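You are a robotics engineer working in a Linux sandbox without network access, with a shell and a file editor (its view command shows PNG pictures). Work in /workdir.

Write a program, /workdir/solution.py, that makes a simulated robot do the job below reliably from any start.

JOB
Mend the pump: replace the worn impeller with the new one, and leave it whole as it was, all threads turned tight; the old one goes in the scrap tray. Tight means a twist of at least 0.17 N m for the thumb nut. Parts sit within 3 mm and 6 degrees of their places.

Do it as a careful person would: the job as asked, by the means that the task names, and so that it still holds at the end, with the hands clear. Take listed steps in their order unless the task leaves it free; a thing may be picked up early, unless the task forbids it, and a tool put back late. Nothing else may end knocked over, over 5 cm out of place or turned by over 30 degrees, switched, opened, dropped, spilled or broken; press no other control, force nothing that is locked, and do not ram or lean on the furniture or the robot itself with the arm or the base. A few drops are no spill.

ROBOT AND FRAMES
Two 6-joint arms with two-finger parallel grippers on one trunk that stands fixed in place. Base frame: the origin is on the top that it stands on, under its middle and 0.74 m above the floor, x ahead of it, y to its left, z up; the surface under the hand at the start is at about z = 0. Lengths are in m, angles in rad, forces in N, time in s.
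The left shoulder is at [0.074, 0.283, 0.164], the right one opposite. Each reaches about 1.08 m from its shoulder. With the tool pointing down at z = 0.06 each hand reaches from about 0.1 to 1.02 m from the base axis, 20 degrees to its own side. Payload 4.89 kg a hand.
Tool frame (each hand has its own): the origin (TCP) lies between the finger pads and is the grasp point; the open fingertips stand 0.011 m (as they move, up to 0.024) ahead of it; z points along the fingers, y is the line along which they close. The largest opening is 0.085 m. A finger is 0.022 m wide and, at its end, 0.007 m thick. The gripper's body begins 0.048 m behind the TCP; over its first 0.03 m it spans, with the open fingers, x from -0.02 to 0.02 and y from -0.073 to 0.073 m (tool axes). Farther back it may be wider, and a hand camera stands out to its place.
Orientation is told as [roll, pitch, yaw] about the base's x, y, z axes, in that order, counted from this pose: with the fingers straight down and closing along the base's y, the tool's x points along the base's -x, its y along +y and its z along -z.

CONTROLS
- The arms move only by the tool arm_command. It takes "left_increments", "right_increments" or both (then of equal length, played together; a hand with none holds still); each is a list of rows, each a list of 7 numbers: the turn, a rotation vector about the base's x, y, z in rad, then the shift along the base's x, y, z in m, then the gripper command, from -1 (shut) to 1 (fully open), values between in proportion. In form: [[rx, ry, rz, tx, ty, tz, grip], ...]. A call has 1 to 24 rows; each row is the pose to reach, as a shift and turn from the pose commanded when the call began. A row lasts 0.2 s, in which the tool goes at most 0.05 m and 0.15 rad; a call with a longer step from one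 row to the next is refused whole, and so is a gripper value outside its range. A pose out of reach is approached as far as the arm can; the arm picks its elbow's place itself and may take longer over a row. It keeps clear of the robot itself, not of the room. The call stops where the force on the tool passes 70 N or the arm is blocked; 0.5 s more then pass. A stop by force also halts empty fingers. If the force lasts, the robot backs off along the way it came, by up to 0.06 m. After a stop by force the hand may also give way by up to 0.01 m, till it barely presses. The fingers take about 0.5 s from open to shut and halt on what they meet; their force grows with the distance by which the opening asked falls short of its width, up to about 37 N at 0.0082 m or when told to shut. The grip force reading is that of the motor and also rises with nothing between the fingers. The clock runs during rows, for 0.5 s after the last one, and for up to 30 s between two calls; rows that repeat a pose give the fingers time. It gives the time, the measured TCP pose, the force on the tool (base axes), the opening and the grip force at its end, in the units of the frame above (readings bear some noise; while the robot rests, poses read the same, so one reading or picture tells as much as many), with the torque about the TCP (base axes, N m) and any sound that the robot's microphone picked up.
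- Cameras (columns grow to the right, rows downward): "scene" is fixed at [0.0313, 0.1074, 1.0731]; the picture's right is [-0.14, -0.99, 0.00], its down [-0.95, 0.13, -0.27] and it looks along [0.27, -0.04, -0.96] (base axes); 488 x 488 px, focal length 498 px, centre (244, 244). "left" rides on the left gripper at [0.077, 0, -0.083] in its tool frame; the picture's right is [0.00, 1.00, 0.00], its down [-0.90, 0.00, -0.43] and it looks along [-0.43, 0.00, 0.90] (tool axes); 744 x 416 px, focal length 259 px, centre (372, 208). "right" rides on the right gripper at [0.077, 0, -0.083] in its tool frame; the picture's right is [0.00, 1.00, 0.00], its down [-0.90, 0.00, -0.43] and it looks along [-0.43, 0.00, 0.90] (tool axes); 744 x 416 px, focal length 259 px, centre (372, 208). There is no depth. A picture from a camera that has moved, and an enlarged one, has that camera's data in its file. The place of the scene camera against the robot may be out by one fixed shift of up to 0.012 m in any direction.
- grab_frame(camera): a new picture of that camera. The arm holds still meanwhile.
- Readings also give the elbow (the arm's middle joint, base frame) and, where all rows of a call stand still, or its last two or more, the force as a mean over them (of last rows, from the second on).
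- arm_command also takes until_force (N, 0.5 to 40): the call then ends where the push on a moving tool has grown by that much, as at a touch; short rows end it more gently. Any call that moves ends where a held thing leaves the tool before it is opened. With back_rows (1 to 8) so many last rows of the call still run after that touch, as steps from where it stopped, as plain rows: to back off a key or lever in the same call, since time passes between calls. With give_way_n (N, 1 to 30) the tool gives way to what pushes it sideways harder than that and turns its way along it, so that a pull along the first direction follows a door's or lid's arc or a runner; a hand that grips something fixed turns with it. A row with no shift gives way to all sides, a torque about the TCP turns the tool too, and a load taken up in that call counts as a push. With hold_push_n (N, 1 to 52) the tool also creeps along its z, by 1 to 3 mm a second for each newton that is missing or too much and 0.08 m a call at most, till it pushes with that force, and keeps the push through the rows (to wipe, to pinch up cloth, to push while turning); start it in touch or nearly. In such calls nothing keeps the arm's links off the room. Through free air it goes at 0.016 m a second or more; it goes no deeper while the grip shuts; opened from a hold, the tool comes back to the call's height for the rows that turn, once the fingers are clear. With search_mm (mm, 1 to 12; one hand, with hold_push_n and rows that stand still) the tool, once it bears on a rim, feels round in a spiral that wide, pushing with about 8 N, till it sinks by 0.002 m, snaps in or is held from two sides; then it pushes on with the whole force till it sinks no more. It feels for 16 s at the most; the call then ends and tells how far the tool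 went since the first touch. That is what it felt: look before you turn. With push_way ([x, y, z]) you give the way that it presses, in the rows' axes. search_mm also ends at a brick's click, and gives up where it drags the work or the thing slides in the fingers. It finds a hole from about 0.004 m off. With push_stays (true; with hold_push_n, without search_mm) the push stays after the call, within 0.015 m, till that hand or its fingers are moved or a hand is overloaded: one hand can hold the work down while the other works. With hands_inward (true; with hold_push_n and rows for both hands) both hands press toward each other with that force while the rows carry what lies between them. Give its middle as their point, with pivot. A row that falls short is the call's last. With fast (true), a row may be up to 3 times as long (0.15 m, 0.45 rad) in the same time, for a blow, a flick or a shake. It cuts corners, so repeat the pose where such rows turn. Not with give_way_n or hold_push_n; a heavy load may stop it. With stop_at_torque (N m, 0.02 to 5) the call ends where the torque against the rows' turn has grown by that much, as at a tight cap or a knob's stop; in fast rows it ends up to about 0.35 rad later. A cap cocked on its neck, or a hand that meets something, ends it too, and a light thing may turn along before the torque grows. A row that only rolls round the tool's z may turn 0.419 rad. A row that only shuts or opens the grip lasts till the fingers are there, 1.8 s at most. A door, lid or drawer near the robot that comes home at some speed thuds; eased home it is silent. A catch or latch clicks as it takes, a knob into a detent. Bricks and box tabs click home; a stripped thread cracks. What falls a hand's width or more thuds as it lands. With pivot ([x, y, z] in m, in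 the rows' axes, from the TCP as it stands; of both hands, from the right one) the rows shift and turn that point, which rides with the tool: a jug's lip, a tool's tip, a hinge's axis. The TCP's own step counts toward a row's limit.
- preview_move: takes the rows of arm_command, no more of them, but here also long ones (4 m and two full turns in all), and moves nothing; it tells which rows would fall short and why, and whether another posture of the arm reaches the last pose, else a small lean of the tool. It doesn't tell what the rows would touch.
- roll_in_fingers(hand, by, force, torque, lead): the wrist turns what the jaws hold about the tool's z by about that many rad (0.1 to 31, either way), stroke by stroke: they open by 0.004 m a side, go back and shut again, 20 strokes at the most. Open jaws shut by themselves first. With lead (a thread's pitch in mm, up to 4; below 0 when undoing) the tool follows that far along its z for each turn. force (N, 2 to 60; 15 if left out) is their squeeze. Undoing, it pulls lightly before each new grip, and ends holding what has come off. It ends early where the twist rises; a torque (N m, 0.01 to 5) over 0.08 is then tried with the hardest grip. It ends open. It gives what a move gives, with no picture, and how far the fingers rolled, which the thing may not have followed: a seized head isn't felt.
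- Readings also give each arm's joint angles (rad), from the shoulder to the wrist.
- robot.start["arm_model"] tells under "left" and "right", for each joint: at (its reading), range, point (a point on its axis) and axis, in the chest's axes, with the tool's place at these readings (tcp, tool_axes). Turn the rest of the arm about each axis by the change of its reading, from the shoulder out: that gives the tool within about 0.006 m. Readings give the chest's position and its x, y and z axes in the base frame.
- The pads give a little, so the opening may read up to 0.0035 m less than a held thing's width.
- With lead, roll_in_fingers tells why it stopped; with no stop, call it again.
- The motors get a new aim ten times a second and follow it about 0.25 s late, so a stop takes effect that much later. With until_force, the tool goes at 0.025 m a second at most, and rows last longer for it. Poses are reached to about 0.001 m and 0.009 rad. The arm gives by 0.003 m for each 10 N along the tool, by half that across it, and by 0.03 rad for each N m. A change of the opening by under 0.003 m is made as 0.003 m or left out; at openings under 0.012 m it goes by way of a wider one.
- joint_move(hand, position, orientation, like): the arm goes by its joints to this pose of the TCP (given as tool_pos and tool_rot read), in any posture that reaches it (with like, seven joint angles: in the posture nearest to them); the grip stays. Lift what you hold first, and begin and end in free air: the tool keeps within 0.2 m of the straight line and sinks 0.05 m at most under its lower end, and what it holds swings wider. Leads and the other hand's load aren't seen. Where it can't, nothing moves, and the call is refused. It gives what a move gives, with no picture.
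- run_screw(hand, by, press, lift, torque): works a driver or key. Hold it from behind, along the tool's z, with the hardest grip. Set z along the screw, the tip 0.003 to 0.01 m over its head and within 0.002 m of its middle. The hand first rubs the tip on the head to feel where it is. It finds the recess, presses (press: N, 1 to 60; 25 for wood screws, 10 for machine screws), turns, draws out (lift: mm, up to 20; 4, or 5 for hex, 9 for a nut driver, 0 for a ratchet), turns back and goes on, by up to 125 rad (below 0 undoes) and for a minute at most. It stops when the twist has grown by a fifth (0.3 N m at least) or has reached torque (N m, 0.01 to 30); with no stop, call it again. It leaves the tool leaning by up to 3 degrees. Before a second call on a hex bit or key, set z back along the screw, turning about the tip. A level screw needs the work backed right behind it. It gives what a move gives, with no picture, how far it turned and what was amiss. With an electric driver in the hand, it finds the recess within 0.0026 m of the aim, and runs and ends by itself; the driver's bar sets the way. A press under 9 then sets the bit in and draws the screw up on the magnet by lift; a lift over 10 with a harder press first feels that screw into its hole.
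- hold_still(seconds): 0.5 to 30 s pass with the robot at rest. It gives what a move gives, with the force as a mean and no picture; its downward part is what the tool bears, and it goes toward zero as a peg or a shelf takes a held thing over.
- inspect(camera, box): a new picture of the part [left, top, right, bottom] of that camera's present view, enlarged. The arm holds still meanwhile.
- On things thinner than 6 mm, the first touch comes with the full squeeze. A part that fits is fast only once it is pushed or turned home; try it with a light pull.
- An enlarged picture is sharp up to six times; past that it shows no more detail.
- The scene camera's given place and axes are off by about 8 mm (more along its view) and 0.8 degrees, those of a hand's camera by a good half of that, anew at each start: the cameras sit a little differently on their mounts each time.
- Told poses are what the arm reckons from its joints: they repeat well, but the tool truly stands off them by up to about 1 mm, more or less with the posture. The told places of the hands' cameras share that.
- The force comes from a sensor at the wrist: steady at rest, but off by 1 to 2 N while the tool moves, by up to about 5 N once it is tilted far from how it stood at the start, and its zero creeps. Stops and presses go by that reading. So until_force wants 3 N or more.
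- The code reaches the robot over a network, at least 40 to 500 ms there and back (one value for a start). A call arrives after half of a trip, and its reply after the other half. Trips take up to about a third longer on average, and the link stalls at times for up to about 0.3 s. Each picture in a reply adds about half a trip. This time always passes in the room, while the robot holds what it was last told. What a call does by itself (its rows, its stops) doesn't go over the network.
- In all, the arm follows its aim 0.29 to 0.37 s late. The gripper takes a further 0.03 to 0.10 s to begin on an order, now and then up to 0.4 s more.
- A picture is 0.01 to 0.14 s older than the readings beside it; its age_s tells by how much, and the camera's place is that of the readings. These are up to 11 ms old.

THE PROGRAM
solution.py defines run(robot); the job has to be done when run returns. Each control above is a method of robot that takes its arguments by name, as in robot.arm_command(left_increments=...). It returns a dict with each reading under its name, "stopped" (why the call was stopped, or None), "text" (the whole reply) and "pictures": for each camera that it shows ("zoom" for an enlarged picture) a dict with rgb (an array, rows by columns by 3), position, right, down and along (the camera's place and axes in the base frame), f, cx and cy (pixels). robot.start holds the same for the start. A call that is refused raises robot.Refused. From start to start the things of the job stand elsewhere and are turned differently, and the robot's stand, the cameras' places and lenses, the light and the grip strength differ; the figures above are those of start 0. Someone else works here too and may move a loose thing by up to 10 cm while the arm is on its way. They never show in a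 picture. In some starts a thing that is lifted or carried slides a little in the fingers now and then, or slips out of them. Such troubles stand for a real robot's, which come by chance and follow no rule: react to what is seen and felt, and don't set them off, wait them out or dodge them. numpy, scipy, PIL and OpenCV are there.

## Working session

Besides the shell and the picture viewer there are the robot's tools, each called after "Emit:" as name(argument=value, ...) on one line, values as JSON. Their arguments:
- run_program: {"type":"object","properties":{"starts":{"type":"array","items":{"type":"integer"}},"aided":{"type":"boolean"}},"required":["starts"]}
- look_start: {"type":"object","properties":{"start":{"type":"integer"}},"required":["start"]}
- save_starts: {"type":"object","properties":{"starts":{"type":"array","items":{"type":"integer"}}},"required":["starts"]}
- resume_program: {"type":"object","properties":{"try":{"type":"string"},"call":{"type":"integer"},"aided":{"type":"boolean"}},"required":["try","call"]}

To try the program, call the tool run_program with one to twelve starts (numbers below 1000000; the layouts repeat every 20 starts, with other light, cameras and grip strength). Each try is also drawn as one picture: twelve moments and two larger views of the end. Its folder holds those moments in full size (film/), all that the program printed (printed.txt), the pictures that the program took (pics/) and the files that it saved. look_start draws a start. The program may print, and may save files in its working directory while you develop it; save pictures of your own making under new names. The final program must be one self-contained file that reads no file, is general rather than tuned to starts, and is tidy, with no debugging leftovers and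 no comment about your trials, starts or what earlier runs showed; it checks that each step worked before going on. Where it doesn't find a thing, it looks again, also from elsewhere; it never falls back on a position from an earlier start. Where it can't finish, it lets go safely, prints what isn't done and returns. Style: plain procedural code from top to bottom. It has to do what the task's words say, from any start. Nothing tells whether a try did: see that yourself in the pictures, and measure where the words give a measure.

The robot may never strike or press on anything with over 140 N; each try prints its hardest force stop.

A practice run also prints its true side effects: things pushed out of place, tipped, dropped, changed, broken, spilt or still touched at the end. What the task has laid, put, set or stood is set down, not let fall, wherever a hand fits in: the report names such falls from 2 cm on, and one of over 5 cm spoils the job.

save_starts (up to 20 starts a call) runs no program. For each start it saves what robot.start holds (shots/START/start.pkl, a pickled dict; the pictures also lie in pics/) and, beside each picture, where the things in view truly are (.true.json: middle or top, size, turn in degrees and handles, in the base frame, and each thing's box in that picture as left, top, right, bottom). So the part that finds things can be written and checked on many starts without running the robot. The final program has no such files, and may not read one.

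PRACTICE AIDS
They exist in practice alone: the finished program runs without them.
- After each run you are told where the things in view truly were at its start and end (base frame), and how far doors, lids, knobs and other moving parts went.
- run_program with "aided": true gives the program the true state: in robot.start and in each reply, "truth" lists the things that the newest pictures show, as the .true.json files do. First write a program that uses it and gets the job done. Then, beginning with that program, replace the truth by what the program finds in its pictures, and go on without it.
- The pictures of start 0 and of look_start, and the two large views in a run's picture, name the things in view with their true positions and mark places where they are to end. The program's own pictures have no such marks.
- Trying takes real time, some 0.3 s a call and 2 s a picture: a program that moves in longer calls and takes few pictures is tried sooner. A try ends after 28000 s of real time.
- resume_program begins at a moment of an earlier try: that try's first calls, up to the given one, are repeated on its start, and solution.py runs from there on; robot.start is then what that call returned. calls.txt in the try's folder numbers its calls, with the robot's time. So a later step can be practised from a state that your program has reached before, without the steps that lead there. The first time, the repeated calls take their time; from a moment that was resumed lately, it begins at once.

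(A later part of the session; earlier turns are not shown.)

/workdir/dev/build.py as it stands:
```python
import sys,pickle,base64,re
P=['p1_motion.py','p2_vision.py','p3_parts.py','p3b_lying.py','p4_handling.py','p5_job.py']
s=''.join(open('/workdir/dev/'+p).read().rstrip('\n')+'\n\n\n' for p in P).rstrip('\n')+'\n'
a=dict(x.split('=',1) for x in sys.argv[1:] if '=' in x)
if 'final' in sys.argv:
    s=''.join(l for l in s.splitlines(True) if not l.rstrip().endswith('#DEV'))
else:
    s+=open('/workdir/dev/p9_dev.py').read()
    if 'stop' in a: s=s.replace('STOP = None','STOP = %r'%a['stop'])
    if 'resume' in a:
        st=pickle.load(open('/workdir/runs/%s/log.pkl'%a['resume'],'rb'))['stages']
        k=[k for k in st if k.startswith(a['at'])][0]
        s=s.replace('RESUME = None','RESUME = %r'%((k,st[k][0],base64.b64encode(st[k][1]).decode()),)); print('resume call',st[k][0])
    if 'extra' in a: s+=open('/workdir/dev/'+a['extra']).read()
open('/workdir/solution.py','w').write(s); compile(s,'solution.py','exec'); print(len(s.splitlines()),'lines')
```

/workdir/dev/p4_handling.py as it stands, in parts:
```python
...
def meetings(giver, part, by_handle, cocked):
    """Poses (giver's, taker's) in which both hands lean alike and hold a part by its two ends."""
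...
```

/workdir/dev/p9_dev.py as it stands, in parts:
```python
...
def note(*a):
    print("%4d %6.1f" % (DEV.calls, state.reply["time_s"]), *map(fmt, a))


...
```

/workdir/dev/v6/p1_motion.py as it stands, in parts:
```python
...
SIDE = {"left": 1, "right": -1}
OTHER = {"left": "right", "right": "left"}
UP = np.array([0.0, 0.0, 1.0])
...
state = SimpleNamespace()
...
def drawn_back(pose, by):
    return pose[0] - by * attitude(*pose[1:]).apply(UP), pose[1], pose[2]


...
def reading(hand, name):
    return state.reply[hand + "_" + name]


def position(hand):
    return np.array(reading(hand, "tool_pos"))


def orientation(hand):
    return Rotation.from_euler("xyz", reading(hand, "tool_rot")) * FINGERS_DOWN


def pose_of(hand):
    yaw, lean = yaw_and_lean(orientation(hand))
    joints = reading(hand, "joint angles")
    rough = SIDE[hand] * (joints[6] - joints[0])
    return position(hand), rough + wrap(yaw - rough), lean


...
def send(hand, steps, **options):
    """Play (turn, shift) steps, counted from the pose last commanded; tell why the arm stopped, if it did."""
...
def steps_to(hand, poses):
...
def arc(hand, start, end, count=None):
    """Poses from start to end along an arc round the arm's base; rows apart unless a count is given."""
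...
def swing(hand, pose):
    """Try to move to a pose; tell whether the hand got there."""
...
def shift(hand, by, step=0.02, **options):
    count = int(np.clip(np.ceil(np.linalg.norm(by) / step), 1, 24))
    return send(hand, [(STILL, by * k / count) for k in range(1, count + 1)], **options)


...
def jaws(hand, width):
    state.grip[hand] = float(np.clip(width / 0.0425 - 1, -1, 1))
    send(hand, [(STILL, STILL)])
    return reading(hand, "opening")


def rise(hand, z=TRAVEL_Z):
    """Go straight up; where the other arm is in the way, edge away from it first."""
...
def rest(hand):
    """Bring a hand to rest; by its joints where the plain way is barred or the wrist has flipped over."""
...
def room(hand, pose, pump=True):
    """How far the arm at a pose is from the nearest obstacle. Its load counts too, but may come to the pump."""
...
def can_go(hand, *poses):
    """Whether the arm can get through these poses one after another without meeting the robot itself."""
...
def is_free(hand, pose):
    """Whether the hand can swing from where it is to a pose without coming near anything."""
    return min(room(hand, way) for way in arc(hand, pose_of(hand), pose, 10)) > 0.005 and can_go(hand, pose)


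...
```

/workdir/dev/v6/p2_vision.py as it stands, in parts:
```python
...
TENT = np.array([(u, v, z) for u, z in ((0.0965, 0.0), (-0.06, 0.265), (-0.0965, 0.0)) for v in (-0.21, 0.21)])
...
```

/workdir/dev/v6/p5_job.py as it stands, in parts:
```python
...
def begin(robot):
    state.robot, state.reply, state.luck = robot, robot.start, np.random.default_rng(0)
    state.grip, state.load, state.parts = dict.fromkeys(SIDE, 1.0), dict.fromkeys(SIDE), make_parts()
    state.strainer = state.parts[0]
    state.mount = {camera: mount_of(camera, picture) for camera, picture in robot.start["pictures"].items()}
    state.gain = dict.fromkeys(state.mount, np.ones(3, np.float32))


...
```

```bash
cd /workdir/runs; show(){ awk '/DROP/{n=NR} {a[NR]=$0} END{for(i=n;i<=NR;i++)print a[i]}' $1/notes.txt | grep -v -e '^  File' -e '^    ' -e Traceback -e locate -e spin -e 'run_path' | cut -c1-220 | head -$2; }; echo 124; show 035_start124 45; echo 137; show 035_start137 40; echo 126;  show 035_start126 40
```

```text
124
1034 1623.3 DROP nut [0.1743 0.1564 0.2396] [0.1978 0.0833]
1035 1623.3 HEARD thud
Trouble: the nut slipped out of the fingers.
1050 1652.1       TRUE thumb nut (0.175 0.156 0.013) -73 0
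1050 1652.1       TRUE thumb nut (0.121 -0.121 0.013) -75 0
1058 1661.3 likely nut 0.628 [0.175 0.155 0.015]
1068 1679.2 preview left hand would fall short: row 5, 6 (row 5: the arm would meet the robot's body; short by 0.009 m and 0.07 rad; no clear posture reaches the last pose from here; it does
1069 1679.2 preview left hand would fall short: row 18 (row 18: the arm would meet the robot's body; short by 0.009 m and 0.0 rad; no clear posture reaches the last pose from here; it does w
1073 1685.8 shape nut (0.8619 -0.8868) [ 0.1757  0.1564 -0.0003] [-0.0022 -0.001   1.    ]
1074 1685.8 preview left hand would fall short: row 11, 12, 13, 14, 15, 16, 17, 18 (row 11: the arm can't take that pose from this posture; short by 0.019 m and 0.192 rad; no clear posture r
1076 1685.8 preview left hand would fall short: row 17, 18 (row 17: the arm would meet the robot's body; short by 0.019 m and 0.0 rad; another posture of the arm reaches the last pose)
1078 1685.8 preview left hand would fall short: row 18 (row 18: the arm would meet the robot's body; short by 0.051 m and 0.0 rad; another posture of the arm reaches the last pose)
1082 1705.1 preview left hand would fall short: row 16, 17, 18 (row 16: the arm would meet the robot's body; short by 0.01 m and 0.0 rad; another posture of the arm reaches the last pose)
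1083 1705.1 preview left hand would fall short: row 16, 17, 18 (row 16: the arm would meet the robot's body; short by 0.011 m and 0.0 rad; no clear posture reaches the last pose from here; i
1084 1705.1 preview right hand would fall short: row 12, 13, 15, 16, 17, 18 (row 12: joint 3 at its end (1 is at the shoulder); short by 0.107 m and 0.646 rad; no clear posture reaches the l
1085 1705.1 preview left hand would fall short: row 12, 13, 14, 15, 16, 17, 18 (row 12: the arm would meet the robot's body; short by 0.04 m and 0.262 rad; no clear posture reaches the last 
1085 1705.1 fetch out nut 0
1086 1705.1 preview left hand would fall short: row 11, 12, 13, 14, 15, 16, 17, 18 (row 11: the arm would meet the robot's body; short by 0.027 m and 0.105 rad; no clear posture reaches the 
1087 1705.1 preview left hand would fall short: row 17, 18 (row 17: the arm would meet the robot's body; short by 0.032 m and 0.0 rad; another posture of the arm reaches the last pose)
1088 1705.1 preview left hand would fall short: row 17, 18 (row 17: the arm would meet the robot's body; short by 0.006 m and 0.0 rad; another posture of the arm reaches the last pose)
1089 1705.1 preview left hand would fall short: row 16, 17, 18 (row 16: the arm would meet the robot's body; short by 0.019 m and 0.0 rad; another posture of the arm reaches the last pose)
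1090 1705.1 preview left hand would fall short: row 16, 17, 18 (row 16: the arm would meet the robot's body; short by 0.021 m and 0.0 rad; no clear posture reaches the last pose from here; i
1091 1705.1 preview right hand would fall short: row 12, 13, 15, 16, 17, 18 (row 12: joint 3 at its end (1 is at the shoulder); short by 0.107 m and 0.646 rad; no clear posture reaches the l
1104 1728.5 likely nut 0.6686 [0.175 0.155 0.015]
1114 1746.5 preview left hand would fall short: row 5, 6 (row 5: the arm would meet the robot's body; short by 0.01 m and 0.087 rad; no clear posture reaches the last pose from here; it does
1115 1746.5 preview left hand would fall short: row 18 (row 18: the arm would meet the robot's body; short by 0.009 m and 0.0 rad; no clear posture reaches the last pose from here; it does w
1119 1753.0 shape nut (0.875 -0.8926) [ 0.1754  0.1563 -0.0004] [-0.002  -0.0094  1.    ]
1120 1753.0 preview left hand would fall short: row 11, 12, 13, 14, 15, 16, 17, 18 (row 11: the arm can't take that pose from this posture; short by 0.019 m and 0.192 rad; no clear posture r
1122 1753.0 preview left hand would fall short: row 17, 18 (row 17: the arm would meet the robot's body; short by 0.021 m and 0.0 rad; another posture of the arm reaches the last pose)
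1126 1771.8 preview left hand would fall short: row 18 (row 18: the arm would meet the robot's body; short by 0.052 m and 0.0 rad; another posture of the arm reaches the last pose)
1127 1771.8 preview left hand would fall short: row 16, 17, 18 (row 16: the arm would meet the robot's body; short by 0.011 m and 0.0 rad; another posture of the arm reaches the last pose)
1128 1771.8 preview left hand would fall short: row 16, 17, 18 (row 16: the arm would meet the robot's body; short by 0.011 m and 0.0 rad; no clear posture reaches the last pose from here; i
1129 1771.8 preview right hand would fall short: row 12, 13, 15, 16, 17, 18 (row 12: joint 3 at its end (1 is at the shoulder); short by 0.106 m and 0.646 rad; no clear posture reaches the l
1130 1771.8 preview left hand would fall short: row 12, 13, 14, 15, 16, 17, 18 (row 12: the arm would meet the robot's body; short by 0.04 m and 0.262 rad; no clear posture reaches the last 
1130 1771.8 fetch out nut 0
1131 1771.8 preview left hand would fall short: row 11, 12, 13, 14, 15, 16, 17, 18 (row 11: the arm would meet the robot's body; short by 0.027 m and 0.105 rad; no clear posture reaches the 
1132 1771.8 preview left hand would fall short: row 17, 18 (row 17: the arm would meet the robot's body; short by 0.041 m and 0.0 rad; another posture of the arm reaches the last pose)
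1133 1771.8 preview left hand would fall short: row 17, 18 (row 17: the arm would meet the robot's body; short by 0.006 m and 0.0 rad; another posture of the arm reaches the last pose)
1134 1771.8 preview left hand would fall short: row 16, 17, 18 (row 16: the arm would meet the robot's body; short by 0.02 m and 0.0 rad; another posture of the arm reaches the last pose)
1135 1771.8 preview left hand would fall short: row 16, 17, 18 (row 16: the arm would meet the robot's body; short by 0.021 m and 0.0 rad; no clear posture reaches the last pose from here; i
1136 1771.8 preview right hand would fall short: row 12, 13, 15, 16, 17, 18 (row 12: joint 3 at its end (1 is at the shoulder); short by 0.106 m and 0.646 rad; no clear posture reaches the l
1137 1771.8 preview left hand would fall short: row 12, 13, 14, 15, 16, 17, 18 (row 12: the arm would meet the robot's body; short by 0.04 m and 0.262 rad; no clear posture reaches the last 
1150 1796.2 likely nut 0.6853 [0.175 0.155 0.015]
1160 1814.2 preview left hand would fall short: row 5, 6 (row 5: the arm would meet the robot's body; short by 0.01 m and 0.087 rad; no clear posture reaches the last pose from here; it does
1161 1814.2 preview left hand would fall short: row 18 (row 18: the arm would meet the robot's body; short by 0.009 m and 0.0 rad; no clear posture reaches the last pose from here; it does w
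137
 579  730.9 DROP nut [0.1446 0.093  0.2397] [0.1834 0.0343]
 580  730.9 HEARD thud
Trouble: the nut slipped out of the fingers.
 589  743.5 preview right hand would fall short: row 6 (row 6: the arm would meet the other arm; short by 0.031 m and 0.017 rad; no clear posture reaches the last pose from here; it does wit
 592  748.6       TRUE thumb nut (0.145 0.093 0.013) -62 0
 596  752.1 likely nut 0.6743 [0.145 0.095 0.015]
 613  778.2 shape nut (0.89 -0.8832) [0.1444 0.0934 0.    ] [-0.0034 -0.0052  1.    ]
 616  796.6 preview left hand would fall short: row 12, 16, 17, 18 (row 12: the arm can't take that pose from this posture; short by 0.01 m and 0.035 rad; another posture of the arm reaches 
 617  796.6 preview left hand would fall short: row 18 (row 18: the arm would meet the robot's body; short by 0.04 m and 0.0 rad; no clear posture reaches the last pose from here; it does wi
 618  796.6 preview left hand would fall short: row 18 (row 18: the arm would meet the robot's body; short by 0.026 m and 0.0 rad; no clear posture reaches the last pose from here; it does w
 619  796.6 preview right hand would fall short: row 11, 12, 13, 14, 15, 16, 17, 18 (row 11: the arm would meet the other arm; short by 0.006 m and 0.0 rad; another posture of the arm reache
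 620  796.6 preview left hand would fall short: row 12, 17, 18 (row 12: the arm can't take that pose from this posture; short by 0.009 m and 0.052 rad; another posture of the arm reaches the
 620  796.6 fetch out nut 7.247e-08
 621  796.6 preview left hand would fall short: row 12, 16, 17, 18 (row 12: the arm can't take that pose from this posture; short by 0.01 m and 0.035 rad; another posture of the arm reaches 
 622  796.6 preview left hand would fall short: row 18 (row 18: the arm would meet the robot's body; short by 0.054 m and 0.0 rad; no clear posture reaches the last pose from here; it does w
 623  796.6 preview left hand would fall short: row 18 (row 18: the arm would meet the robot's body; short by 0.043 m and 0.0 rad; no clear posture reaches the last pose from here; it does w
 624  796.6 preview right hand would fall short: row 11, 12, 13, 14, 15, 16, 17, 18 (row 11: the arm would meet the other arm; short by 0.006 m and 0.0 rad; another posture of the arm reache
 625  796.6 preview left hand would fall short: row 12, 17, 18 (row 12: the arm can't take that pose from this posture; short by 0.009 m and 0.052 rad; another posture of the arm reaches the
 628  804.5 gather nut left ([0.138  0.097  0.0293] -0.5236 [-0.1745 -0.3023  0.    ]) True -0.3491
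 639  820.8 preview right hand would fall short: row 6 (row 6: the arm would meet the other arm; short by 0.031 m and 0.017 rad; no clear posture reaches the last pose from here; it does wit
 646  829.2 likely nut 0.6777 [0.145 0.095 0.015]
 663  855.2 shape nut (0.9347 -0.8945) [0.1447 0.0935 0.0001] [-0.0003 -0.0185  0.9998]
 666  869.5 preview left hand would fall short: row 12, 16, 17, 18 (row 12: the arm can't take that pose from this posture; short by 0.01 m and 0.035 rad; another posture of the arm reaches 
 667  869.5 preview left hand would fall short: row 18 (row 18: the arm would meet the robot's body; short by 0.026 m and 0.0 rad; no clear posture reaches the last pose from here; it does w
 668  869.5 preview left hand would fall short: row 18 (row 18: the arm would meet the robot's body; short by 0.04 m and 0.0 rad; no clear posture reaches the last pose from here; it does wi
 669  869.5 preview left hand would fall short: row 12, 17, 18 (row 12: the arm can't take that pose from this posture; short by 0.009 m and 0.052 rad; another posture of the arm reaches the
 670  869.5 preview right hand would fall short: row 11, 12, 13, 14, 15, 16, 17, 18 (row 11: the arm would meet the other arm; short by 0.006 m and 0.0 rad; another posture of the arm reache
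 670  869.5 fetch out nut 1.242e-09
 671  869.5 preview left hand would fall short: row 12, 16, 17, 18 (row 12: the arm can't take that pose from this posture; short by 0.01 m and 0.035 rad; another posture of the arm reaches 
 672  869.5 preview right hand would fall short: row 11, 12, 13, 14, 15, 16, 17, 18 (row 11: the arm would meet the other arm; short by 0.006 m and 0.0 rad; another posture of the arm reache
 673  869.5 preview left hand would fall short: row 18 (row 18: the arm would meet the robot's body; short by 0.054 m and 0.0 rad; no clear posture reaches the last pose from here; it does w
 674  869.5 preview left hand would fall short: row 18 (row 18: the arm would meet the robot's body; short by 0.043 m and 0.0 rad; no clear posture reaches the last pose from here; it does w
 677  877.3 gather nut left ([0.1383 0.0969 0.0293] -0.5236 [-0.1745 -0.3023  0.    ]) True -0.3491
 688  893.5 preview right hand would fall short: row 6 (row 6: the arm would meet the other arm; short by 0.031 m and 0.017 rad; no clear posture reaches the last pose from here; it does wit
 695  902.0 likely nut 0.6864 [0.145 0.095 0.015]
 712  928.1 shape nut (0.9248 -0.8988) [0.1448 0.0935 0.0001] [ 0.0011 -0.0135  0.9999]
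 712  928.1 fetch out nut 0
 715  944.6 preview left hand would fall short: row 12, 16, 17, 18 (row 12: the arm can't take that pose from this posture; short by 0.016 m and 0.052 rad; another posture of the arm reaches
 716  944.6 preview right hand would fall short: row 11, 12, 13, 14, 15, 16, 17, 18 (row 11: the arm would meet the other arm; short by 0.006 m and 0.0 rad; another posture of the arm reache
 717  944.6 preview left hand would fall short: row 18 (row 18: the arm would meet the robot's body; short by 0.057 m and 0.0 rad; no clear posture reaches the last pose from here; it does w
126
 628  789.0 DROP cover [0.4372 0.076  0.2294] [0.3322 0.0618]
 629  789.0 HEARD thud
Trouble: the cover slipped out of the fingers.
 641  807.6       TRUE pump cover (0.421 0.081 0.009) -114 0
 649  814.2 likely cover 0.6032 [0.42  0.08  0.011]
 666  840.9 shape cover (0.8465 -0.9679) [0.4211 0.0813 0.0004] [-0.0113 -0.0025  0.9999]
 666  840.9 fetch out cover 2.348e-05
 680  867.2 likely cover 0.6271 [0.42  0.08  0.011]
 697  893.8 shape cover (0.8485 -0.9765) [0.4206 0.0819 0.0005] [-0.0187 -0.0029  0.9998]
 697  893.8 fetch out cover 7.488e-06
 711  919.8 likely cover 0.6215 [0.42  0.08  0.011]
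 728  946.1 shape cover (0.8448 -0.972) [0.4206 0.0815 0.0003] [-0.0043 -0.0037  1.    ]
 728  946.1 fetch out cover 3.229e-05
 742  970.5 likely cover 0.6204 [0.42  0.08  0.011]
 759  997.0 shape cover (0.8469 -0.9737) [0.421  0.0814 0.0002] [-0.0068 -0.0023  1.    ]
 759  997.0 fetch out cover 6.689e-06
 773 1022.5 likely cover 0.6095 [0.42  0.08  0.011]
 790 1048.9 shape cover (0.8525 -0.9716) [0.4204 0.0813 0.0002] [-0.0081  0.0004  1.    ]
 790 1048.9 fetch out cover 4.03e-06
 804 1074.3 likely cover 0.6058 [0.42  0.08  0.011]
 821 1100.7 shape cover (0.8432 -0.9711) [0.4207 0.0814 0.0002] [-0.0041 -0.003   1.    ]
 821 1100.7 fetch out cover 2.952e-05
 835 1126.0 likely cover 0.6119 [0.42  0.08  0.011]
 852 1152.5 shape cover (0.8469 -0.9743) [0.4208 0.0819 0.0001] [-0.003  -0.0017  1.    ]
 852 1152.5 fetch out cover 0
Trouble: the cover could not be taken.
 870 1182.5 likely cover 0.6139 [0.42  0.08  0.011]
 887 1209.0 shape cover (0.8507 -0.9753) [0.4206 0.0815 0.0001] [-0.0015 -0.0022  1.    ]
 887 1209.0 fetch out cover 2.269e-05
 901 1236.4 likely cover 0.6214 [0.42  0.08  0.011]
 918 1262.9 shape cover (0.8502 -0.9716) [0.4203 0.0812 0.0001] [ 0.001  -0.0019  1.    ]
 918 1262.9 fetch out cover 8.323e-05
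 932 1290.4 likely cover 0.6262 [0.42  0.08  0.011]
 949 1317.0 shape cover (0.8533 -0.9738) [0.4205 0.0812 0.0004] [-0.0109  0.0036  0.9999]
 949 1317.0 fetch out cover 2.786e-05
 963 1344.4 likely cover 0.6209 [0.42  0.08  0.011]
 980 1371.0 shape cover (0.8458 -0.9757) [0.4208 0.0817 0.0001] [0.0016 0.0007 1.    ]
 980 1371.0 fetch out cover 5.528e-05
 994 1398.8 likely cover 0.6171 [0.42  0.08  0.011]
1011 1425.3 shape cover (0.8398 -0.9726) [0.4208 0.0817 0.0004] [-0.0116 -0.0036  0.9999]
```

```bash
cd /workdir/runs; show(){ awk '/DROP/{n=NR} {a[NR]=$0} END{for(i=n;i<=NR;i++)print a[i]}' $1/notes.txt | grep -v -e '^  File' -e '^    ' -e Traceback -e locate -e spin -e 'run_path' | cut -c1-200 | head -$2; }; echo 133; show 035_start133 50; echo 135; show 035_start135 50; echo 123; grep -n -B14 -A12 "STOPPED" 035_start123/notes.txt | cut -c1-200 | grep -v -e '-  File' -e '-    ' | head -50
```

```text
133
 811 1095.5 DROP nut [ 0.3161 -0.0341  0.2398] [0.2535 0.0091]
 812 1095.5 HEARD thud
Trouble: the nut slipped out of the fingers.
 824 1115.1       TRUE thumb nut (0.299 -0.037 0.011) -75 90
 832 1122.1 likely nut 0.3129 [ 0.3   -0.04   0.015]
 850 1149.7 shape nut (0.9227 -0.8973) [ 0.3114 -0.0336  0.0104] [-0.9637 -0.2606  0.0586]
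 850 1149.7 fetch out nut 0
 855 1177.3 gather nut left ([ 0.3083 -0.0425  0.0291] -3.672 [ 0.2915  0.4968 -0.    ]) True -0.576
 866 1191.2 grip [ 0.3079 -0.0423  0.0291] 0.0312
Trouble: the nut slipped out of the fingers.
 872 1196.2 HEARD thud
 883 1218.2       TRUE roof cooler pump (0.252 -0.004 0.083) -146 0
 883 1218.2       TRUE new impeller (0.249 0.001 0.149) 34 0
 883 1218.2       TRUE pump cover (0.248 0.001 0.159) -145 0
 883 1218.2       TRUE thumb nut (0.374 -0.096 0.011) 108 90
 891 1225.2 likely nut 0.5317 [ 0.375 -0.095  0.015]
 906 1249.2 shape nut (0.7714 -0.8703) [ 0.3612 -0.1006  0.0106] [0.9545 0.2958 0.0381]
 910 1269.4 gather nut right ([ 0.3615 -0.1005  0.0277] 0.3006 [ 0.0113 -0.0364  0.    ]) False 1.571
 928 1291.5 likely nut 0.6801 [ 0.375 -0.095  0.015]
 943 1315.3 shape nut (0.4919 -0.6227) [ 0.3896 -0.0956  0.0114] [-1.     -0.0048 -0.0022]
 943 1315.3 likely nut 0.2501 [ 0.39  -0.185  0.015]
 958 1351.5 shape nut (0.7018 0.03028) [ 0.4057 -0.1838  0.0111] [-0.9997 -0.0199  0.013 ]
 973 1383.7 likely nut 0.201 [0.225 0.025 0.163]
 988 1406.8 shape nut (-0.8509 -0.9569) [0.2418 0.0451 0.1448] [-0.988  -0.1536  0.017 ]
 988 1406.8 likely nut 0.1816 [ 0.12  -0.225  0.015]
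 999 1436.8 preview right hand would fall short: row 2, 3, 4, 5, 6 (row 2: the arm would meet the robot's body; short by 0.014 m and 0.262 rad; no clear posture reaches the last pose from he
1000 1436.8 preview right hand would fall short: row 15, 16, 17, 18 (row 15: the arm would meet the robot's body; short by 0.017 m and 0.0 rad; no clear posture reaches the last pose from he
1002 1436.8 preview right hand would fall short: row 2, 3, 4, 5, 6 (row 2: the arm would meet the robot's body; short by 0.02 m and 0.541 rad; another posture of the arm reaches the last pos
1008 1449.0 shape nut (0.9458 0.484) [ 0.1216 -0.2271  0.0387] [-0.8626 -0.4883  0.1323]
1022 1475.7 likely nut 0.1484 [ 0.07  -0.245  0.015]
1029 1488.6 preview right hand would fall short: row 4, 5, 6 (row 4: the arm would meet the robot's body; short by 0.012 m and 0.227 rad; no clear posture reaches the last pose from here; it
1030 1488.6 preview right hand would fall short: row 16, 17, 18 (row 16: the arm would meet the robot's body; short by 0.004 m and 0.0 rad; no clear posture reaches the last pose from here; 
1032 1488.6 preview right hand would fall short: row 2, 3, 4, 5, 6 (row 2: the arm would meet the robot's body; short by 0.016 m and 0.419 rad; no clear posture reaches the last pose from he
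1033 1488.6 preview right hand would fall short: row 12, 13, 14, 15, 16, 17, 18 (row 12: the arm can't take that pose from this posture; short by 0.017 m and 0.401 rad; no clear posture reac
1035 1488.6 preview right hand would fall short: row 3, 4, 5, 6 (row 3: the arm would meet the robot's body; short by 0.008 m and 0.419 rad; no clear posture reaches the last pose from here;
1036 1488.6 preview right hand would fall short: row 18 (row 18: the arm would meet the robot's body; short by 0.031 m and 0.0 rad; no clear posture reaches the last pose from here; it does 
1046 1499.7 preview right hand would fall short: row 1, 2, 3, 4, 5, 6 (row 1: the arm would meet the robot's body; short by 0.014 m and 0.14 rad; no clear posture reaches the last pose from 
1047 1499.7 preview right hand would fall short: row 10, 11, 12, 13, 14, 15, 16, 17, 18 (row 10: the arm can't take that pose from this posture; short by 0.015 m and 0.157 rad; no clear post
1049 1499.7 preview right hand would fall short: row 4, 5, 6 (row 4: the arm would meet the robot's body; short by 0.003 m and 0.052 rad; another posture of the arm reaches the last pose)
1055 1511.2 shape nut (0.8935 0.3112) [ 0.0971 -0.241   0.037 ] [-0.5488 -0.6922 -0.4688]
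1055 1511.2 likely nut 0.1114 [ 0.495 -0.06   0.015]
1062 1530.9       TRUE pump leaflet (0.582 0.151 0.133) -89 0
1071 1540.8 shape nut (-0.4707 -0.7436) [ 0.5208 -0.0575  0.0182] [-0.9156  0.3058 -0.2611]
1085 1571.7 likely nut 0.1137 [ 0.3   -0.01   0.163]
1100 1597.1 shape nut (-0.8801 -0.9621) [0.3224 0.0115 0.1405] [-0.7731 -0.4832  0.4109]
1100 1597.1 likely nut 0.09418 [0.485 0.34  0.015]
1116 1630.4       TRUE pump leaflet (0.588 0.152 0.133) -90 0
1116 1630.4 shape nut (0.3596 -0.04733) [0.5167 0.3415 0.036 ] [-0.9861  0.1079  0.1262]
1130 1659.1 likely nut 0.09566 [0.265 0.04  0.163]
1145 1683.3 shape nut (-0.839 -0.9525) [0.2848 0.0477 0.1384] [-0.9936 -0.1099  0.0245]
135
 873 1310.0 DROP cover [0.1672 0.1475 0.2304] [0.1714 0.0546]
 874 1310.0 HEARD thud
Trouble: the cover slipped out of the fingers.
 897 1346.2 likely cover 0.654 [0.17  0.15  0.011]
 907 1363.7 preview left hand would fall short: row 5, 6 (row 5: the arm would meet the robot's body; short by 0.005 m and 0.035 rad; no clear posture reaches the last pose from here; it doe
 908 1363.7 preview left hand would fall short: row 18 (row 18: the arm would meet the robot's body; short by 0.007 m and 0.0 rad; no clear posture reaches the last pose from here; it does w
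 912 1370.0 shape cover (0.8985 -0.959) [0.1688 0.1471 0.0186] [-0.0296  0.0282 -0.9992]
 913 1370.0 preview left hand would fall short: row 16, 17, 18 (row 16: the arm would meet the robot's body; short by 0.016 m and 0.0 rad; no clear posture reaches the last pose from here; i
 915 1370.0 preview left hand would fall short: row 18 (row 18: the arm would meet the robot's body; short by 0.005 m and 0.0 rad; no clear posture reaches the last pose from here; it does w
 919 1384.4 preview right hand would fall short: row 12, 13, 14, 15, 16, 17, 18 (row 12: joint 3 at its end (1 is at the shoulder); short by 0.099 m and 0.611 rad; no clear posture reaches t
 920 1384.4 preview right hand would fall short: row 13, 14, 15, 16, 17, 18 (row 13: the arm would meet the other arm; short by 0.01 m and 0.017 rad; no clear posture reaches the last pose f
 920 1384.4 fetch out cover 8.411e-07
 921 1384.4 preview left hand would fall short: row 16, 17, 18 (row 16: the arm would meet the robot's body; short by 0.023 m and 0.0 rad; no clear posture reaches the last pose from here; i
 922 1384.4 preview left hand would fall short: row 18 (row 18: the arm would meet the robot's body; short by 0.012 m and 0.0 rad; no clear posture reaches the last pose from here; it does w
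 923 1384.4 preview right hand would fall short: row 13, 14, 15, 16, 17, 18 (row 13: the arm would meet the other arm; short by 0.01 m and 0.017 rad; no clear posture reaches the last pose f
 924 1384.4 preview right hand would fall short: row 12, 13, 14, 15, 16, 17, 18 (row 12: joint 3 at its end (1 is at the shoulder); short by 0.099 m and 0.611 rad; no clear posture reaches t
 925 1384.4 preview left hand would fall short: row 17, 18 (row 17: the arm would meet the robot's body; short by 0.007 m and 0.0 rad; another posture of the arm reaches the last pose)
 926 1384.4 preview left hand would fall short: row 11, 12, 13, 14, 15, 16, 17, 18 (row 11: the arm can't take that pose from this posture; short by 0.02 m and 0.07 rad; no clear posture rea
 927 1384.4 preview left hand would fall short: row 17, 18 (row 17: the arm would meet the robot's body; short by 0.03 m and 0.0 rad; another posture of the arm reaches the last pose)
 928 1384.4 preview left hand would fall short: row 16, 17, 18 (row 16: the arm would meet the robot's body; short by 0.006 m and 0.0 rad; another posture of the arm reaches the last pose)
 932 1398.0 gather cover left ([0.1779 0.1531 0.0291] -2.597 [-0.2985  0.4926  0.    ]) True -0.576
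 943 1414.5 grip [0.1775 0.1529 0.029 ] 0.0561
 945 1417.3 preview left hand would fall short: row 12, 13, 14, 15, 16, 17, 18 (row 12: the arm would meet the other arm; short by 0.051 m and 0.419 rad; another posture of the arm reaches t
 957 1436.0 down cover [0.4707 0.4345 0.029 ]
 972 1457.1 likely cover 0.6747 [0.48  0.44  0.011]
 986 1482.5 shape cover (0.8147 -0.998) [0.4806 0.4402 0.018 ] [ 0.0011  0.0011 -1.    ]
 990 1499.0 gather cover left ([0.4806 0.4402 0.03  ] 1.02 [0. 0. 0.]) False 0
 999 1513.2 grip [0.4811 0.44   0.0304] 0.0561
Trouble: the right hand fell short of [ 0.53  -0.052  0.42 ].
1013 1540.3 preview left hand would fall short: row 12 (row 12: the arm would meet the other arm; short by 0.014 m and 0.052 rad; no clear posture reaches the last pose from here)
1016 1545.1 preview left hand would fall short: row 9, 10, 11, 12 (row 9: the arm would meet the other arm; short by 0.03 m and 0.0 rad; another posture of the arm reaches the last pose)
Trouble: the cover could not be brought to its place.
1019 1548.8 preview left hand would fall short: row 9, 10, 11, 12, 13, 14, 15, 16, 17, 18 (row 9: the arm would meet the other arm; short by 0.015 m and 0.0 rad; another posture of the arm r
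1033 1568.1 down cover [0.4799 0.4401 0.0303]
1044 1583.5       TRUE pump cover (0.48 0.44 0.009) 121 180
1047 1587.1 cover 0.312 [0.4871 0.4271 0.002 ] 121.1
1051 1592.5 cover 0.3079 [0.4775 0.4489 0.002 ] 121
1051 1592.5 pinpoint [0.4821 0.4382 0.0216] [121.1063 120.9878]
1065 1610.7 likely cover 0.6906 [0.48  0.44  0.011]
1073 1626.2       TRUE brass weight of 500 g (0.2 0.85 0.039) 90 0
1079 1635.8 shape cover (0.8144 -0.9938) [0.4797 0.4394 0.0182] [-0.0001  0.0162 -0.9999]
1083 1650.0 gather cover left ([0.4797 0.4396 0.0302] 2.121 [0. 0. 0.]) False 0
1091 1662.9 grip [0.4799 0.4397 0.0306] 0.0561
Trouble: the right hand fell short of [ 0.53  -0.052  0.42 ].
1104 1692.5 preview left hand would fall short: row 14, 15, 16, 17, 18 (row 14: the arm would meet the other arm; short by 0.054 m and 0.0 rad; another posture of the arm reaches the last po
1112 1704.9 down cover [0.5204 0.4597 0.0306]
1123 1720.1       TRUE pump cover (0.521 0.459 0.009) -60 180
1126 1723.8 cover 0.3042 [0.5121 0.4721 0.002 ] 120.3
1130 1728.9 cover 0.2979 [0.5251 0.4465 0.002 ] 127.8
1130 1728.9 pinpoint [0.5184 0.4594 0.0249] [120.2666 127.7887]
123
365- 982 1655.6 locate NUT_FACE 1.839 [ 0.614  -0.1124  0.1823]
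366- 986 1660.9 locate NUT_FACE 2.099 [ 0.614  -0.1136  0.1823]
367- 986 1660.9 pinpoint [ 0.614  -0.113   0.1817] [0. 0.]
368- 991 1673.0 spin -5 [ 0.6139 -0.1134  0.1953] (-0.3 0.6 -1.3) 0.04 0.0223 
369- 995 1676.3 locate NUT_FACE 1.805 [ 0.6146 -0.1124  0.1817]
370- 999 1681.6 locate NUT_FACE 1.968 [ 0.614  -0.114   0.1817]
371- 999 1681.6 pinpoint [ 0.6143 -0.1132  0.1807] [0. 0.]
372-1007 1698.9 spin -2.5 [ 0.6138 -0.1131  0.1942] (-4.5 -0.6 -0.6) 0.02 0.0228 
373-1008 1705.0 spin -2.5 [ 0.6145 -0.1127  0.1939] (-0.5 0.9 -0.9) 0 0.0228 
374-1012 1708.3       TRUE thumb nut (0.615 -0.114 0.167) -102 0
375-1012 1708.3       TRUE thumb nut (0.741 -0.301 0.013) 164 0
376-1012 1708.3 locate NUT_FACE 1.865 [ 0.6141 -0.1126  0.1807]
377-1016 1714.3 locate NUT_FACE 1.924 [ 0.6141 -0.1134  0.1807]
378-1016 1714.3 pinpoint [ 0.6141 -0.113   0.1803] [0. 0.]
379:1024 1725.3 STOPPED stopped in row 23 (right hand): the torque grew by the amount asked; the commanded pose is now the measured one
380-1024 1732.8 spin -2.5 [ 0.6142 -0.1132  0.1943] (0 1.2 -0.1) -0.08 0.0228 stopped in row 23 (right hand): the torque grew by the amoun
381-1028 1736.2 locate NUT_FACE 2.047 [ 0.6141 -0.1134  0.1803]
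382-1032 1741.6 locate NUT_FACE 1.835 [ 0.6147 -0.1128  0.1803]
383-1032 1741.6 pinpoint [ 0.6144 -0.1132  0.1798] [0. 0.]
384-1050 1768.2 tight (0.06 0.09 0.12 0.14 0.15 0.18 0.21 0.23 0.26 0.25 0.29 0.32) 15
385-1056 1777.1 ===== tighten the first nut
386-1063 1787.0 locate NUT_FACE 1.669 [ 0.741 -0.301  0.026]
387-1066 1790.8 locate NUT_FACE 1.861 [ 0.7404 -0.3002  0.026 ]
388-1070 1796.2 locate NUT_FACE 1.622 [ 0.7408 -0.3004  0.026 ]
389-1070 1796.2 pinpoint [ 0.7406 -0.3003  0.0258] [0. 0.]
390-1080 1817.2 grip [ 0.7405 -0.3006  0.0394] 0.0223
391-1086 1826.1 DROP nut [ 0.5102 -0.1145  0.2401] [ 0.5781 -0.1072]
--
426-<run_path>.Trouble: the nut slipped out of the fingers
427-Trouble: the nut slipped out of the fingers.
428-1098 1845.0       TRUE thumb nut (0.521 -0.135 0.011) -137 90
429-1106 1856.0 likely nut 0.493 [ 0.52  -0.135  0.015]
430-1121 1882.4 shape nut (0.9247 -0.9052) [ 0.5105 -0.125   0.0117] [ 0.698  -0.7159 -0.0135]
431-1121 1882.4 fetch out nut 3.178e-11
432-1125 1907.3 gather nut right ([ 0.5141 -0.1439  0.0291] 1.049 [ 0.4993 -0.2872  0.    ]) True -0.576
433:1127 1908.8 STOPPED stopped in row 3 (right hand): the arm was blocked; the commanded pose is now the measured one
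434-Traceback (most recent call last):
--
513-1380 2373.7 locate NUT_FACE 2.062 [ 0.544  -0.1019  0.1824]
514-1384 2379.3 locate NUT_FACE 1.992 [ 0.5426 -0.1021  0.1824]
515-1384 2379.3 pinpoint [ 0.5433 -0.102   0.1816] [0. 0.]
516-1392 2396.3 spin -5 [ 0.5436 -0.1023  0.1956] (0.2 -0.2 -1.2) 0.01 0.0228 
517-1396 2399.8       TRUE thumb nut (0.544 -0.102 0.168) 53 0
518-1396 2399.8 locate NUT_FACE 2.02 [ 0.5423 -0.1018  0.1816]
519-1400 2405.1       TRUE thumb nut (0.615 -0.113 0.167) 97 0
520-1400 2405.1 locate NUT_FACE 2.071 [ 0.5429 -0.1022  0.1816]
521-1400 2405.1 pinpoint [ 0.5426 -0.102   0.1819] [0. 0.]
522-1408 2421.8 spin -2.5 [ 0.543  -0.1021  0.1967] (3 -1.1 1.5) -0.02 0.0228 
523-1409 2427.5 spin -2.5 [ 0.5428 -0.1021  0.1963] (-0.2 0.6 1.9) 0 0.0228 
524-1413 2430.8 locate NUT_FACE 1.99 [ 0.544  -0.1018  0.1819]
```

```bash
cd /workdir/runs; ls 035_start123 035_start123/film | head -40; sed -n '1122,1130p' 035_start123/calls.txt | cut -c1-300; awk 'NR>=433 && NR<=475' 035_start123/notes.txt | cut -c1-200 | grep -v -e '^  File' -e '^    '; echo; sed -n '1000,1014p' 035_start135/calls.txt | cut -c1-300; grep -A24 "^ 999" 035_start135/notes.txt | cut -c1-150
```

```text
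035_start123:
calls.txt
film
film.png
log.pkl
notes.txt
pics
printed.txt
solution.py

035_start123/film:
00_0s.png
01_77s.png
02_137s.png
03_266s.png
04_412s.png
05_706s.png
06_871s.png
07_1194s.png
08_1475s.png
09_2014s.png
10_2354s.png
11_2638s.png
1122 1900.0 s preview_move
1123 1901.9 s arm_command
1124 1905.2 s arm_command
1125 1907.3 s arm_command
1126 1908.8 s arm_command
1127 1910.7 s arm_command
1128 1912.4 s arm_command
1129 1914.9 s arm_command
1130 1915.4 s preview_move
1127 1908.8 STOPPED stopped in row 3 (right hand): the arm was blocked; the commanded pose is now the measured one
Traceback (most recent call last):
<run_path>.Trouble: stopped in row 3 (right hand): the arm was blocked; the commanded pose is now the measured one
Trouble: stopped in row 3 (right hand): the arm was blocked; the commanded pose is now the measured one.
1144 1934.9 likely nut 0.3891 [ 0.52  -0.135  0.015]
1159 1961.3 shape nut (0.921 -0.8963) [ 0.5104 -0.1253  0.0124] [ 0.6908 -0.7227 -0.0214]
1159 1961.3 fetch out nut 0.0004005
1163 1984.4 gather nut right ([ 0.5139 -0.1442  0.0295] 1.049 [ 0.4993 -0.2872  0.    ]) True -0.576
1174 2001.3 grip [ 0.5135 -0.1424  0.0297] 0.026
1181 2010.4 locate BARE_MAT 1 [ 0.7172 -0.2628  0.    ]
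1185 2020.1 down nut [ 0.7151 -0.2699  0.0296]
1193 2035.5       TRUE thumb nut (0.72 -0.262 0.011) -119 90
1197 2040.3       TRUE thumb nut (0.616 -0.113 0.167) 96 0
1201 2045.5 likely nut 0.5389 [ 0.72  -0.265  0.015]
1210 2064.9       TRUE pump leaflet (0.296 -0.127 0.133) 91 0
1216 2075.0 shape nut (0.9348 -0.918) [ 0.7077 -0.2541  0.0114] [ 0.8677 -0.497   0.0117]

1000 1516.0 s arm_command
1001 1518.6 s arm_command
1002 1519.0 s preview_move
1003 1524.0 s arm_command
1004 1524.4 s preview_move
1005 1524.7 s preview_move
1006 1530.7 s arm_command
1007 1532.1 s arm_command
1008 1533.3 s arm_command
1009 1534.5 s arm_command
1010 1540.3 s arm_command
1011 1540.7 s preview_move
1012 1541.1 s preview_move
1013 1541.4 s preview_move
1014 1545.1 s arm_command
 999 1513.2 grip [0.4811 0.44   0.0304] 0.0561
Traceback (most recent call last):
  File "solution.py", line 1881, in run
    step(*things)
    ~~~~^^^^^^^^^
  File "solution.py", line 1779, in fit_loose_part
    let_go(install(part, seat_loosely), "pump")
           ~~~~~~~^^^^^^^^^^^^^^^^^^^^
  File "solution.py", line 1450, in install
    hand = take(part)
  File "solution.py", line 1387, in take
    hand = {"pump": part.take_off, "aside": pick_up}.get(part.place, gather)(part)
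  File "solution.py", line 1377, in gather
    pass_over(hand, part, by_handle, cocked)
    ~~~~~~~~~^^^^^^^^^^^^^^^^^^^^^^^^^^^^^^^
  File "solution.py", line 1301, in pass_over
    if grip(taker, part.underside[2] if by_handle else part.width, pose):
       ~~~~^^^^^^^^^^^^^^^^^^^^^^^^^^^^^^^^^^^^^^^^^^^^^^^^^^^^^^^^^^^^^
  File "solution.py", line 1129, in grip
    settle(hand, drawn_back(pose, 0.03))
    ~~~~~~^^^^^^^^^^^^^^^^^^^^^^^^^^^^^^
  File "solution.py", line 224, in settle
    move(hand, pose)
    ~~~~^^^^^^^^^^^^
  File "solution.py", line 2028, in move
```

```bash
cd /workdir/dev; cat > x8.py <<'E'


def plain_run(robot):
    begin(robot)
    state.leaflet = Rotation.from_rotvec(UP * np.pi).apply(TENT) + [0.565, 0.079, 0]
    state.pump = SimpleNamespace(xy=np.array([0.17, 0.05]), heading=0.0)
    for hand in SIDE: rise(hand, 0.5)
    for hand in sorted(SIDE, key=lambda hand: -position(hand)[1] * SIDE[hand]): rest(hand)
    part = state.parts[3]
    def tell(tag, hand, pose):
        note(tag, hand, "want", pose, "is", pose_of(hand), np.round(reading(hand, "joint angles"), 2), reading(hand, "opening"), state.reply["text"][:0])
    for giver in ("left",):
        taker = OTHER[giver]
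        done = 0
        for offer, pose in meetings(giver, part, False, 0.0):
            jaws(giver, 0.056)
            start = drawn_back(pose, 0.1)
            if not (min(room(giver, offer), room(taker, pose)) > 0.03 and is_free(giver, offer) and swing(giver, offer)):
                note("no offer", offer); continue
            if not (is_free(taker, start) and can_go(taker, start, pose) and swing(taker, start)):
                note("no start", start); continue
            tell("offer", giver, offer); tell("start", taker, start)
            jaws(taker, 0.041)
            for back in (0.03, 0.0):
                send(taker, steps_to(taker, arc(taker, pose_of(taker), drawn_back(pose, back))))
                tell("back %s" % back, taker, drawn_back(pose, back)); print(state.reply["text"][:600])
            shift(taker, -0.1 * orientation(taker).apply(UP))
            rest(taker); rest(giver)
            done += 1
            if done > 4: break
E
python3 build.py extra=x8.py
```

```text
2031 lines
```

Emit:
run_program(starts=[135], aided=true)

```text
start 135: the program ran to its end; ended at 169 s after 83 calls; force stops 0; side effects: none; picture: runs/036_start135/film.png
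truly, at the start (base frame, m): roof cooler pump middle [0.177, 0.059, 0.083], turned -45.0 degrees; new impeller middle [0.21, 0.294, 0.021], turned -46.0 degrees; pump cover middle [0.173, 0.054, 0.159], turned -45.0 degrees; thumb nut middle [0.147, 0.08, 0.167], turned -45.0 degrees; thumb nut middle [0.198, 0.029, 0.167], turned -45.0 degrees; pump strainer middle [0.173, 0.054, 0.167], turned -45.0 degrees; scrap top [0.312, -0.224, 0.004], turned -119.0 degrees; pump leaflet middle [0.565, 0.079, 0.133], turned -90.0 degrees; spares board middle [0.304, 0.394, 0.01], turned -93.0 degrees
truly, at the end (base frame, m): roof cooler pump middle [0.177, 0.059, 0.083], turned -45.0 degrees; new impeller middle [0.21, 0.294, 0.021], turned -46.0 degrees; pump cover middle [0.173, 0.054, 0.159], turned -45.0 degrees; thumb nut middle [0.147, 0.08, 0.167], turned -45.0 degrees; thumb nut middle [0.198, 0.029, 0.167], turned -45.0 degrees; pump strainer middle [0.173, 0.054, 0.167], turned -45.0 degrees; scrap top [0.312, -0.224, 0.004], turned -119.0 degrees
END 83 168.6 126
```

```bash
cd /workdir/runs; cut -c1-260 036_start135/notes.txt | grep -v -e "^left_" -e "^right_" -e "^time" -e "^chest" | head -70
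```

```text
   5    9.5 no offer ([0.494  0.0104 0.3   ] -1.047 [-1.3603 -0.7854  0.    ])
   6   10.7 no offer ([0.494  0.0104 0.3   ] -1.047 [-1.3603 -0.7854  0.    ])
   7   11.9 no offer ([0.506  0.0104 0.3   ] -2.094 [-1.3603  0.7854  0.    ])
   8   13.1 no offer ([0.506  0.0104 0.3   ] -2.094 [-1.3603  0.7854  0.    ])
   9   14.3 no offer ([0.4915 0.0085 0.3   ] -0.7854 [-1.1107 -1.1107  0.    ])
  10   15.5 no offer ([0.4915 0.0085 0.3   ] -0.7854 [-1.1107 -1.1107  0.    ])
  11   16.7 no offer ([0.5085 0.0085 0.3   ] -2.356 [-1.1107  1.1107  0.    ])
  12   17.9 no offer ([0.5085 0.0085 0.3   ] -2.356 [-1.1107  1.1107  0.    ])
  18   30.6 offer left want ([0.494  0.0104 0.42  ] -1.047 [-1.3603 -0.7854  0.    ]) is ([0.4947 0.011  0.4198] -1.043 [-1.355  -0.7863  0.    ]) [ 0.2   0.13  0.    2.18  3.87  0.72 -0.  ] 0.0564 
  18   30.6 start right want ([ 0.565  -0.1126  0.42  ] 2.094 [ 1.3603  0.7854 -0.    ]) is ([ 0.5643 -0.1121  0.4203] 2.069 [ 1.3319  0.7654 -0.    ]) [-0.06  0.54  0.    1.02  0.06  0.58 -3.06] 0.0853 
  20   33.3 back 0.03 right want ([ 0.53  -0.052  0.42 ] 2.094 [ 1.3603  0.7854 -0.    ]) is ([ 0.5644 -0.1123  0.4203] 2.068 [ 1.3304  0.7647 -0.    ]) [-0.06  0.54  0.    1.03  0.06  0.58 -3.06] 0.0411 
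  21   34.9 back 0.0 right want ([ 0.515 -0.026  0.42 ] 2.094 [ 1.3603  0.7854 -0.    ]) is ([ 0.5151 -0.0257  0.4195] 2.076 [ 1.337   0.7699 -0.    ]) [ 0.09  0.47  0.    1.15  0.11  0.44 -3.06] 0.0411 
  30   57.8 offer left want ([0.494  0.0104 0.42  ] -1.047 [-1.3603 -0.7854  0.    ]) is ([0.4942 0.0103 0.4196] -1.046 [-1.3594 -0.7867  0.    ]) [0.2  0.14 0.   2.18 3.89 0.72 0.  ] 0.0564 
  30   57.8 start right want ([ 0.565  -0.1126  0.42  ] -1.047 [ 1.3603  0.7854 -0.    ]) is ([ 0.5655 -0.1131  0.4207] -1.042 [ 1.3504  0.789  -0.    ]) [-0.06  0.56  0.    1.01  0.01  0.59  0.01] 0.0411 
  32   60.4 back 0.03 right want ([ 0.53  -0.052  0.42 ] -1.047 [ 1.3603  0.7854 -0.    ]) is ([ 0.5295 -0.0514  0.4193] -1.046 [ 1.3646  0.7828 -0.    ]) [ 0.04  0.5   0.    1.11  0.04  0.48 -0.01] 0.0411 
  33   61.6 back 0.0 right want ([ 0.515 -0.026  0.42 ] -1.047 [ 1.3603  0.7854 -0.    ]) is ([ 0.5151 -0.0258  0.4204] -1.05 [ 1.3585  0.792  -0.    ]) [0.09 0.49 0.   1.13 0.04 0.44 0.  ] 0.0411 
  42   84.9 offer left want ([0.506  0.0104 0.42  ] -2.094 [-1.3603  0.7854  0.    ]) is ([0.5058 0.0109 0.4201] -2.078 [-1.3395  0.7676  0.    ]) [ 0.11  0.46  0.    1.17  0.12  0.41 -3.07] 0.0564 
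  42   84.9 start right want ([ 0.435  -0.1126  0.42  ] 1.047 [ 1.3603 -0.7854  0.    ]) is ([ 0.4347 -0.1129  0.4199] 1.049 [ 1.3613 -0.7878  0.    ]) [-0.15 -0.12  0.    2.44  3.9   0.38  0.  ] 0.0411 
  44   87.5 back 0.03 right want ([ 0.47  -0.052  0.42 ] 1.047 [ 1.3603 -0.7854  0.    ]) is ([ 0.47   -0.052   0.4201] 1.043 [ 1.3617 -0.7847  0.    ]) [0.08 0.04 0.   2.29 3.9  0.61 0.  ] 0.0411 
  45   88.7 back 0.0 right want ([ 0.485 -0.026  0.42 ] 1.047 [ 1.3603 -0.7854  0.    ]) is ([ 0.4846 -0.0259  0.4201] 1.056 [ 1.357  -0.7803  0.    ]) [ 0.16  0.09  0.    2.22  3.88  0.68 -0.01] 0.0411 
  53  108.8 preview right hand would fall short: row 10, 11, 12 (row 10: joint 6 at its end (1 is at the shoulder); short by 0.018 m and 0.052 rad; another posture of the arm reaches the las
  53  108.8 no start ([ 0.435  -0.1126  0.42  ] -2.094 [ 1.3603 -0.7854  0.    ])
  57  115.6 preview right hand would fall short: row 6 (row 6: joint 6 at its end (1 is at the shoulder); short by 0.008 m and 0.052 rad; another posture of the arm reaches the last pose)
  57  115.6 no start ([ 0.5919 -0.0919  0.42  ] 2.356 [ 1.1107  1.1107 -0.    ])
  63  123.0 offer left want ([0.4915 0.0085 0.42  ] -0.7854 [-1.1107 -1.1107  0.    ]) is ([0.4921 0.0088 0.4195] -0.7877 [-1.1063 -1.1138  0.    ]) [ 0.36  0.1   0.    2.22  3.89  1.15 -0.  ] 0.0564 
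  63  123.0 start right want ([ 0.5919 -0.0919  0.42  ] -0.7854 [ 1.1107  1.1107 -0.    ]) is ([ 0.5929 -0.0922  0.4203] -0.783 [ 1.1081  1.1112 -0.    ]) [ 0.03  0.87  0.    0.48 -0.21  0.75  0.  ] 0.0411 
  65  125.6 back 0.03 right want ([ 0.5424 -0.0424  0.42  ] -0.7854 [ 1.1107  1.1107 -0.    ]) is ([ 0.542  -0.0424  0.4196] -0.7849 [ 1.1124  1.111  -0.    ]) [ 0.11  0.72  0.    0.75 -0.1   0.68 -0.  ] 0.0411 
  66  126.8 back 0.0 right want ([ 0.5212 -0.0212  0.42  ] -0.7854 [ 1.1107  1.1107 -0.    ]) is ([ 0.5218 -0.0211  0.4209] -0.7832 [ 1.1104  1.1113 -0.    ]) [ 0.14  0.68  0.    0.82 -0.07  0.64 -0.  ] 0.0411 
  76  150.9 offer left want ([0.5085 0.0085 0.42  ] -2.356 [-1.1107  1.1107  0.    ]) is ([0.511  0.0159 0.4215] -2.313 [-1.0949  1.0913  0.    ]) [ 0.16  0.64  0.    0.87 -0.02  0.63 -3.06] 0.0564 
  76  150.9 start right want ([ 0.4081 -0.0919  0.42  ] 0.7854 [ 1.1107 -1.1107  0.    ]) is ([ 0.4076 -0.0921  0.4198] 0.7872 [ 1.1172 -1.1047  0.    ]) [ 0.12 -0.24  0.    2.53  3.86  0.9   0.  ] 0.0411 
  78  153.6 back 0.03 right want ([ 0.4576 -0.0424  0.42  ] 0.7854 [ 1.1107 -1.1107  0.    ]) is ([ 0.4577 -0.0418  0.4194] 0.7812 [ 1.1101 -1.111   0.    ]) [ 0.29 -0.02  0.    2.35  3.9   1.08  0.  ] 0.0411 
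  79  154.8 back 0.0 right want ([ 0.4788 -0.0212  0.42  ] 0.7854 [ 1.1107 -1.1107  0.    ]) is ([ 0.4788 -0.0217  0.4206] 0.7879 [ 1.1118 -1.1167  0.    ]) [ 0.33  0.06  0.    2.27  3.9   1.12 -0.  ] 0.0411 
END 83 168.6 126
```

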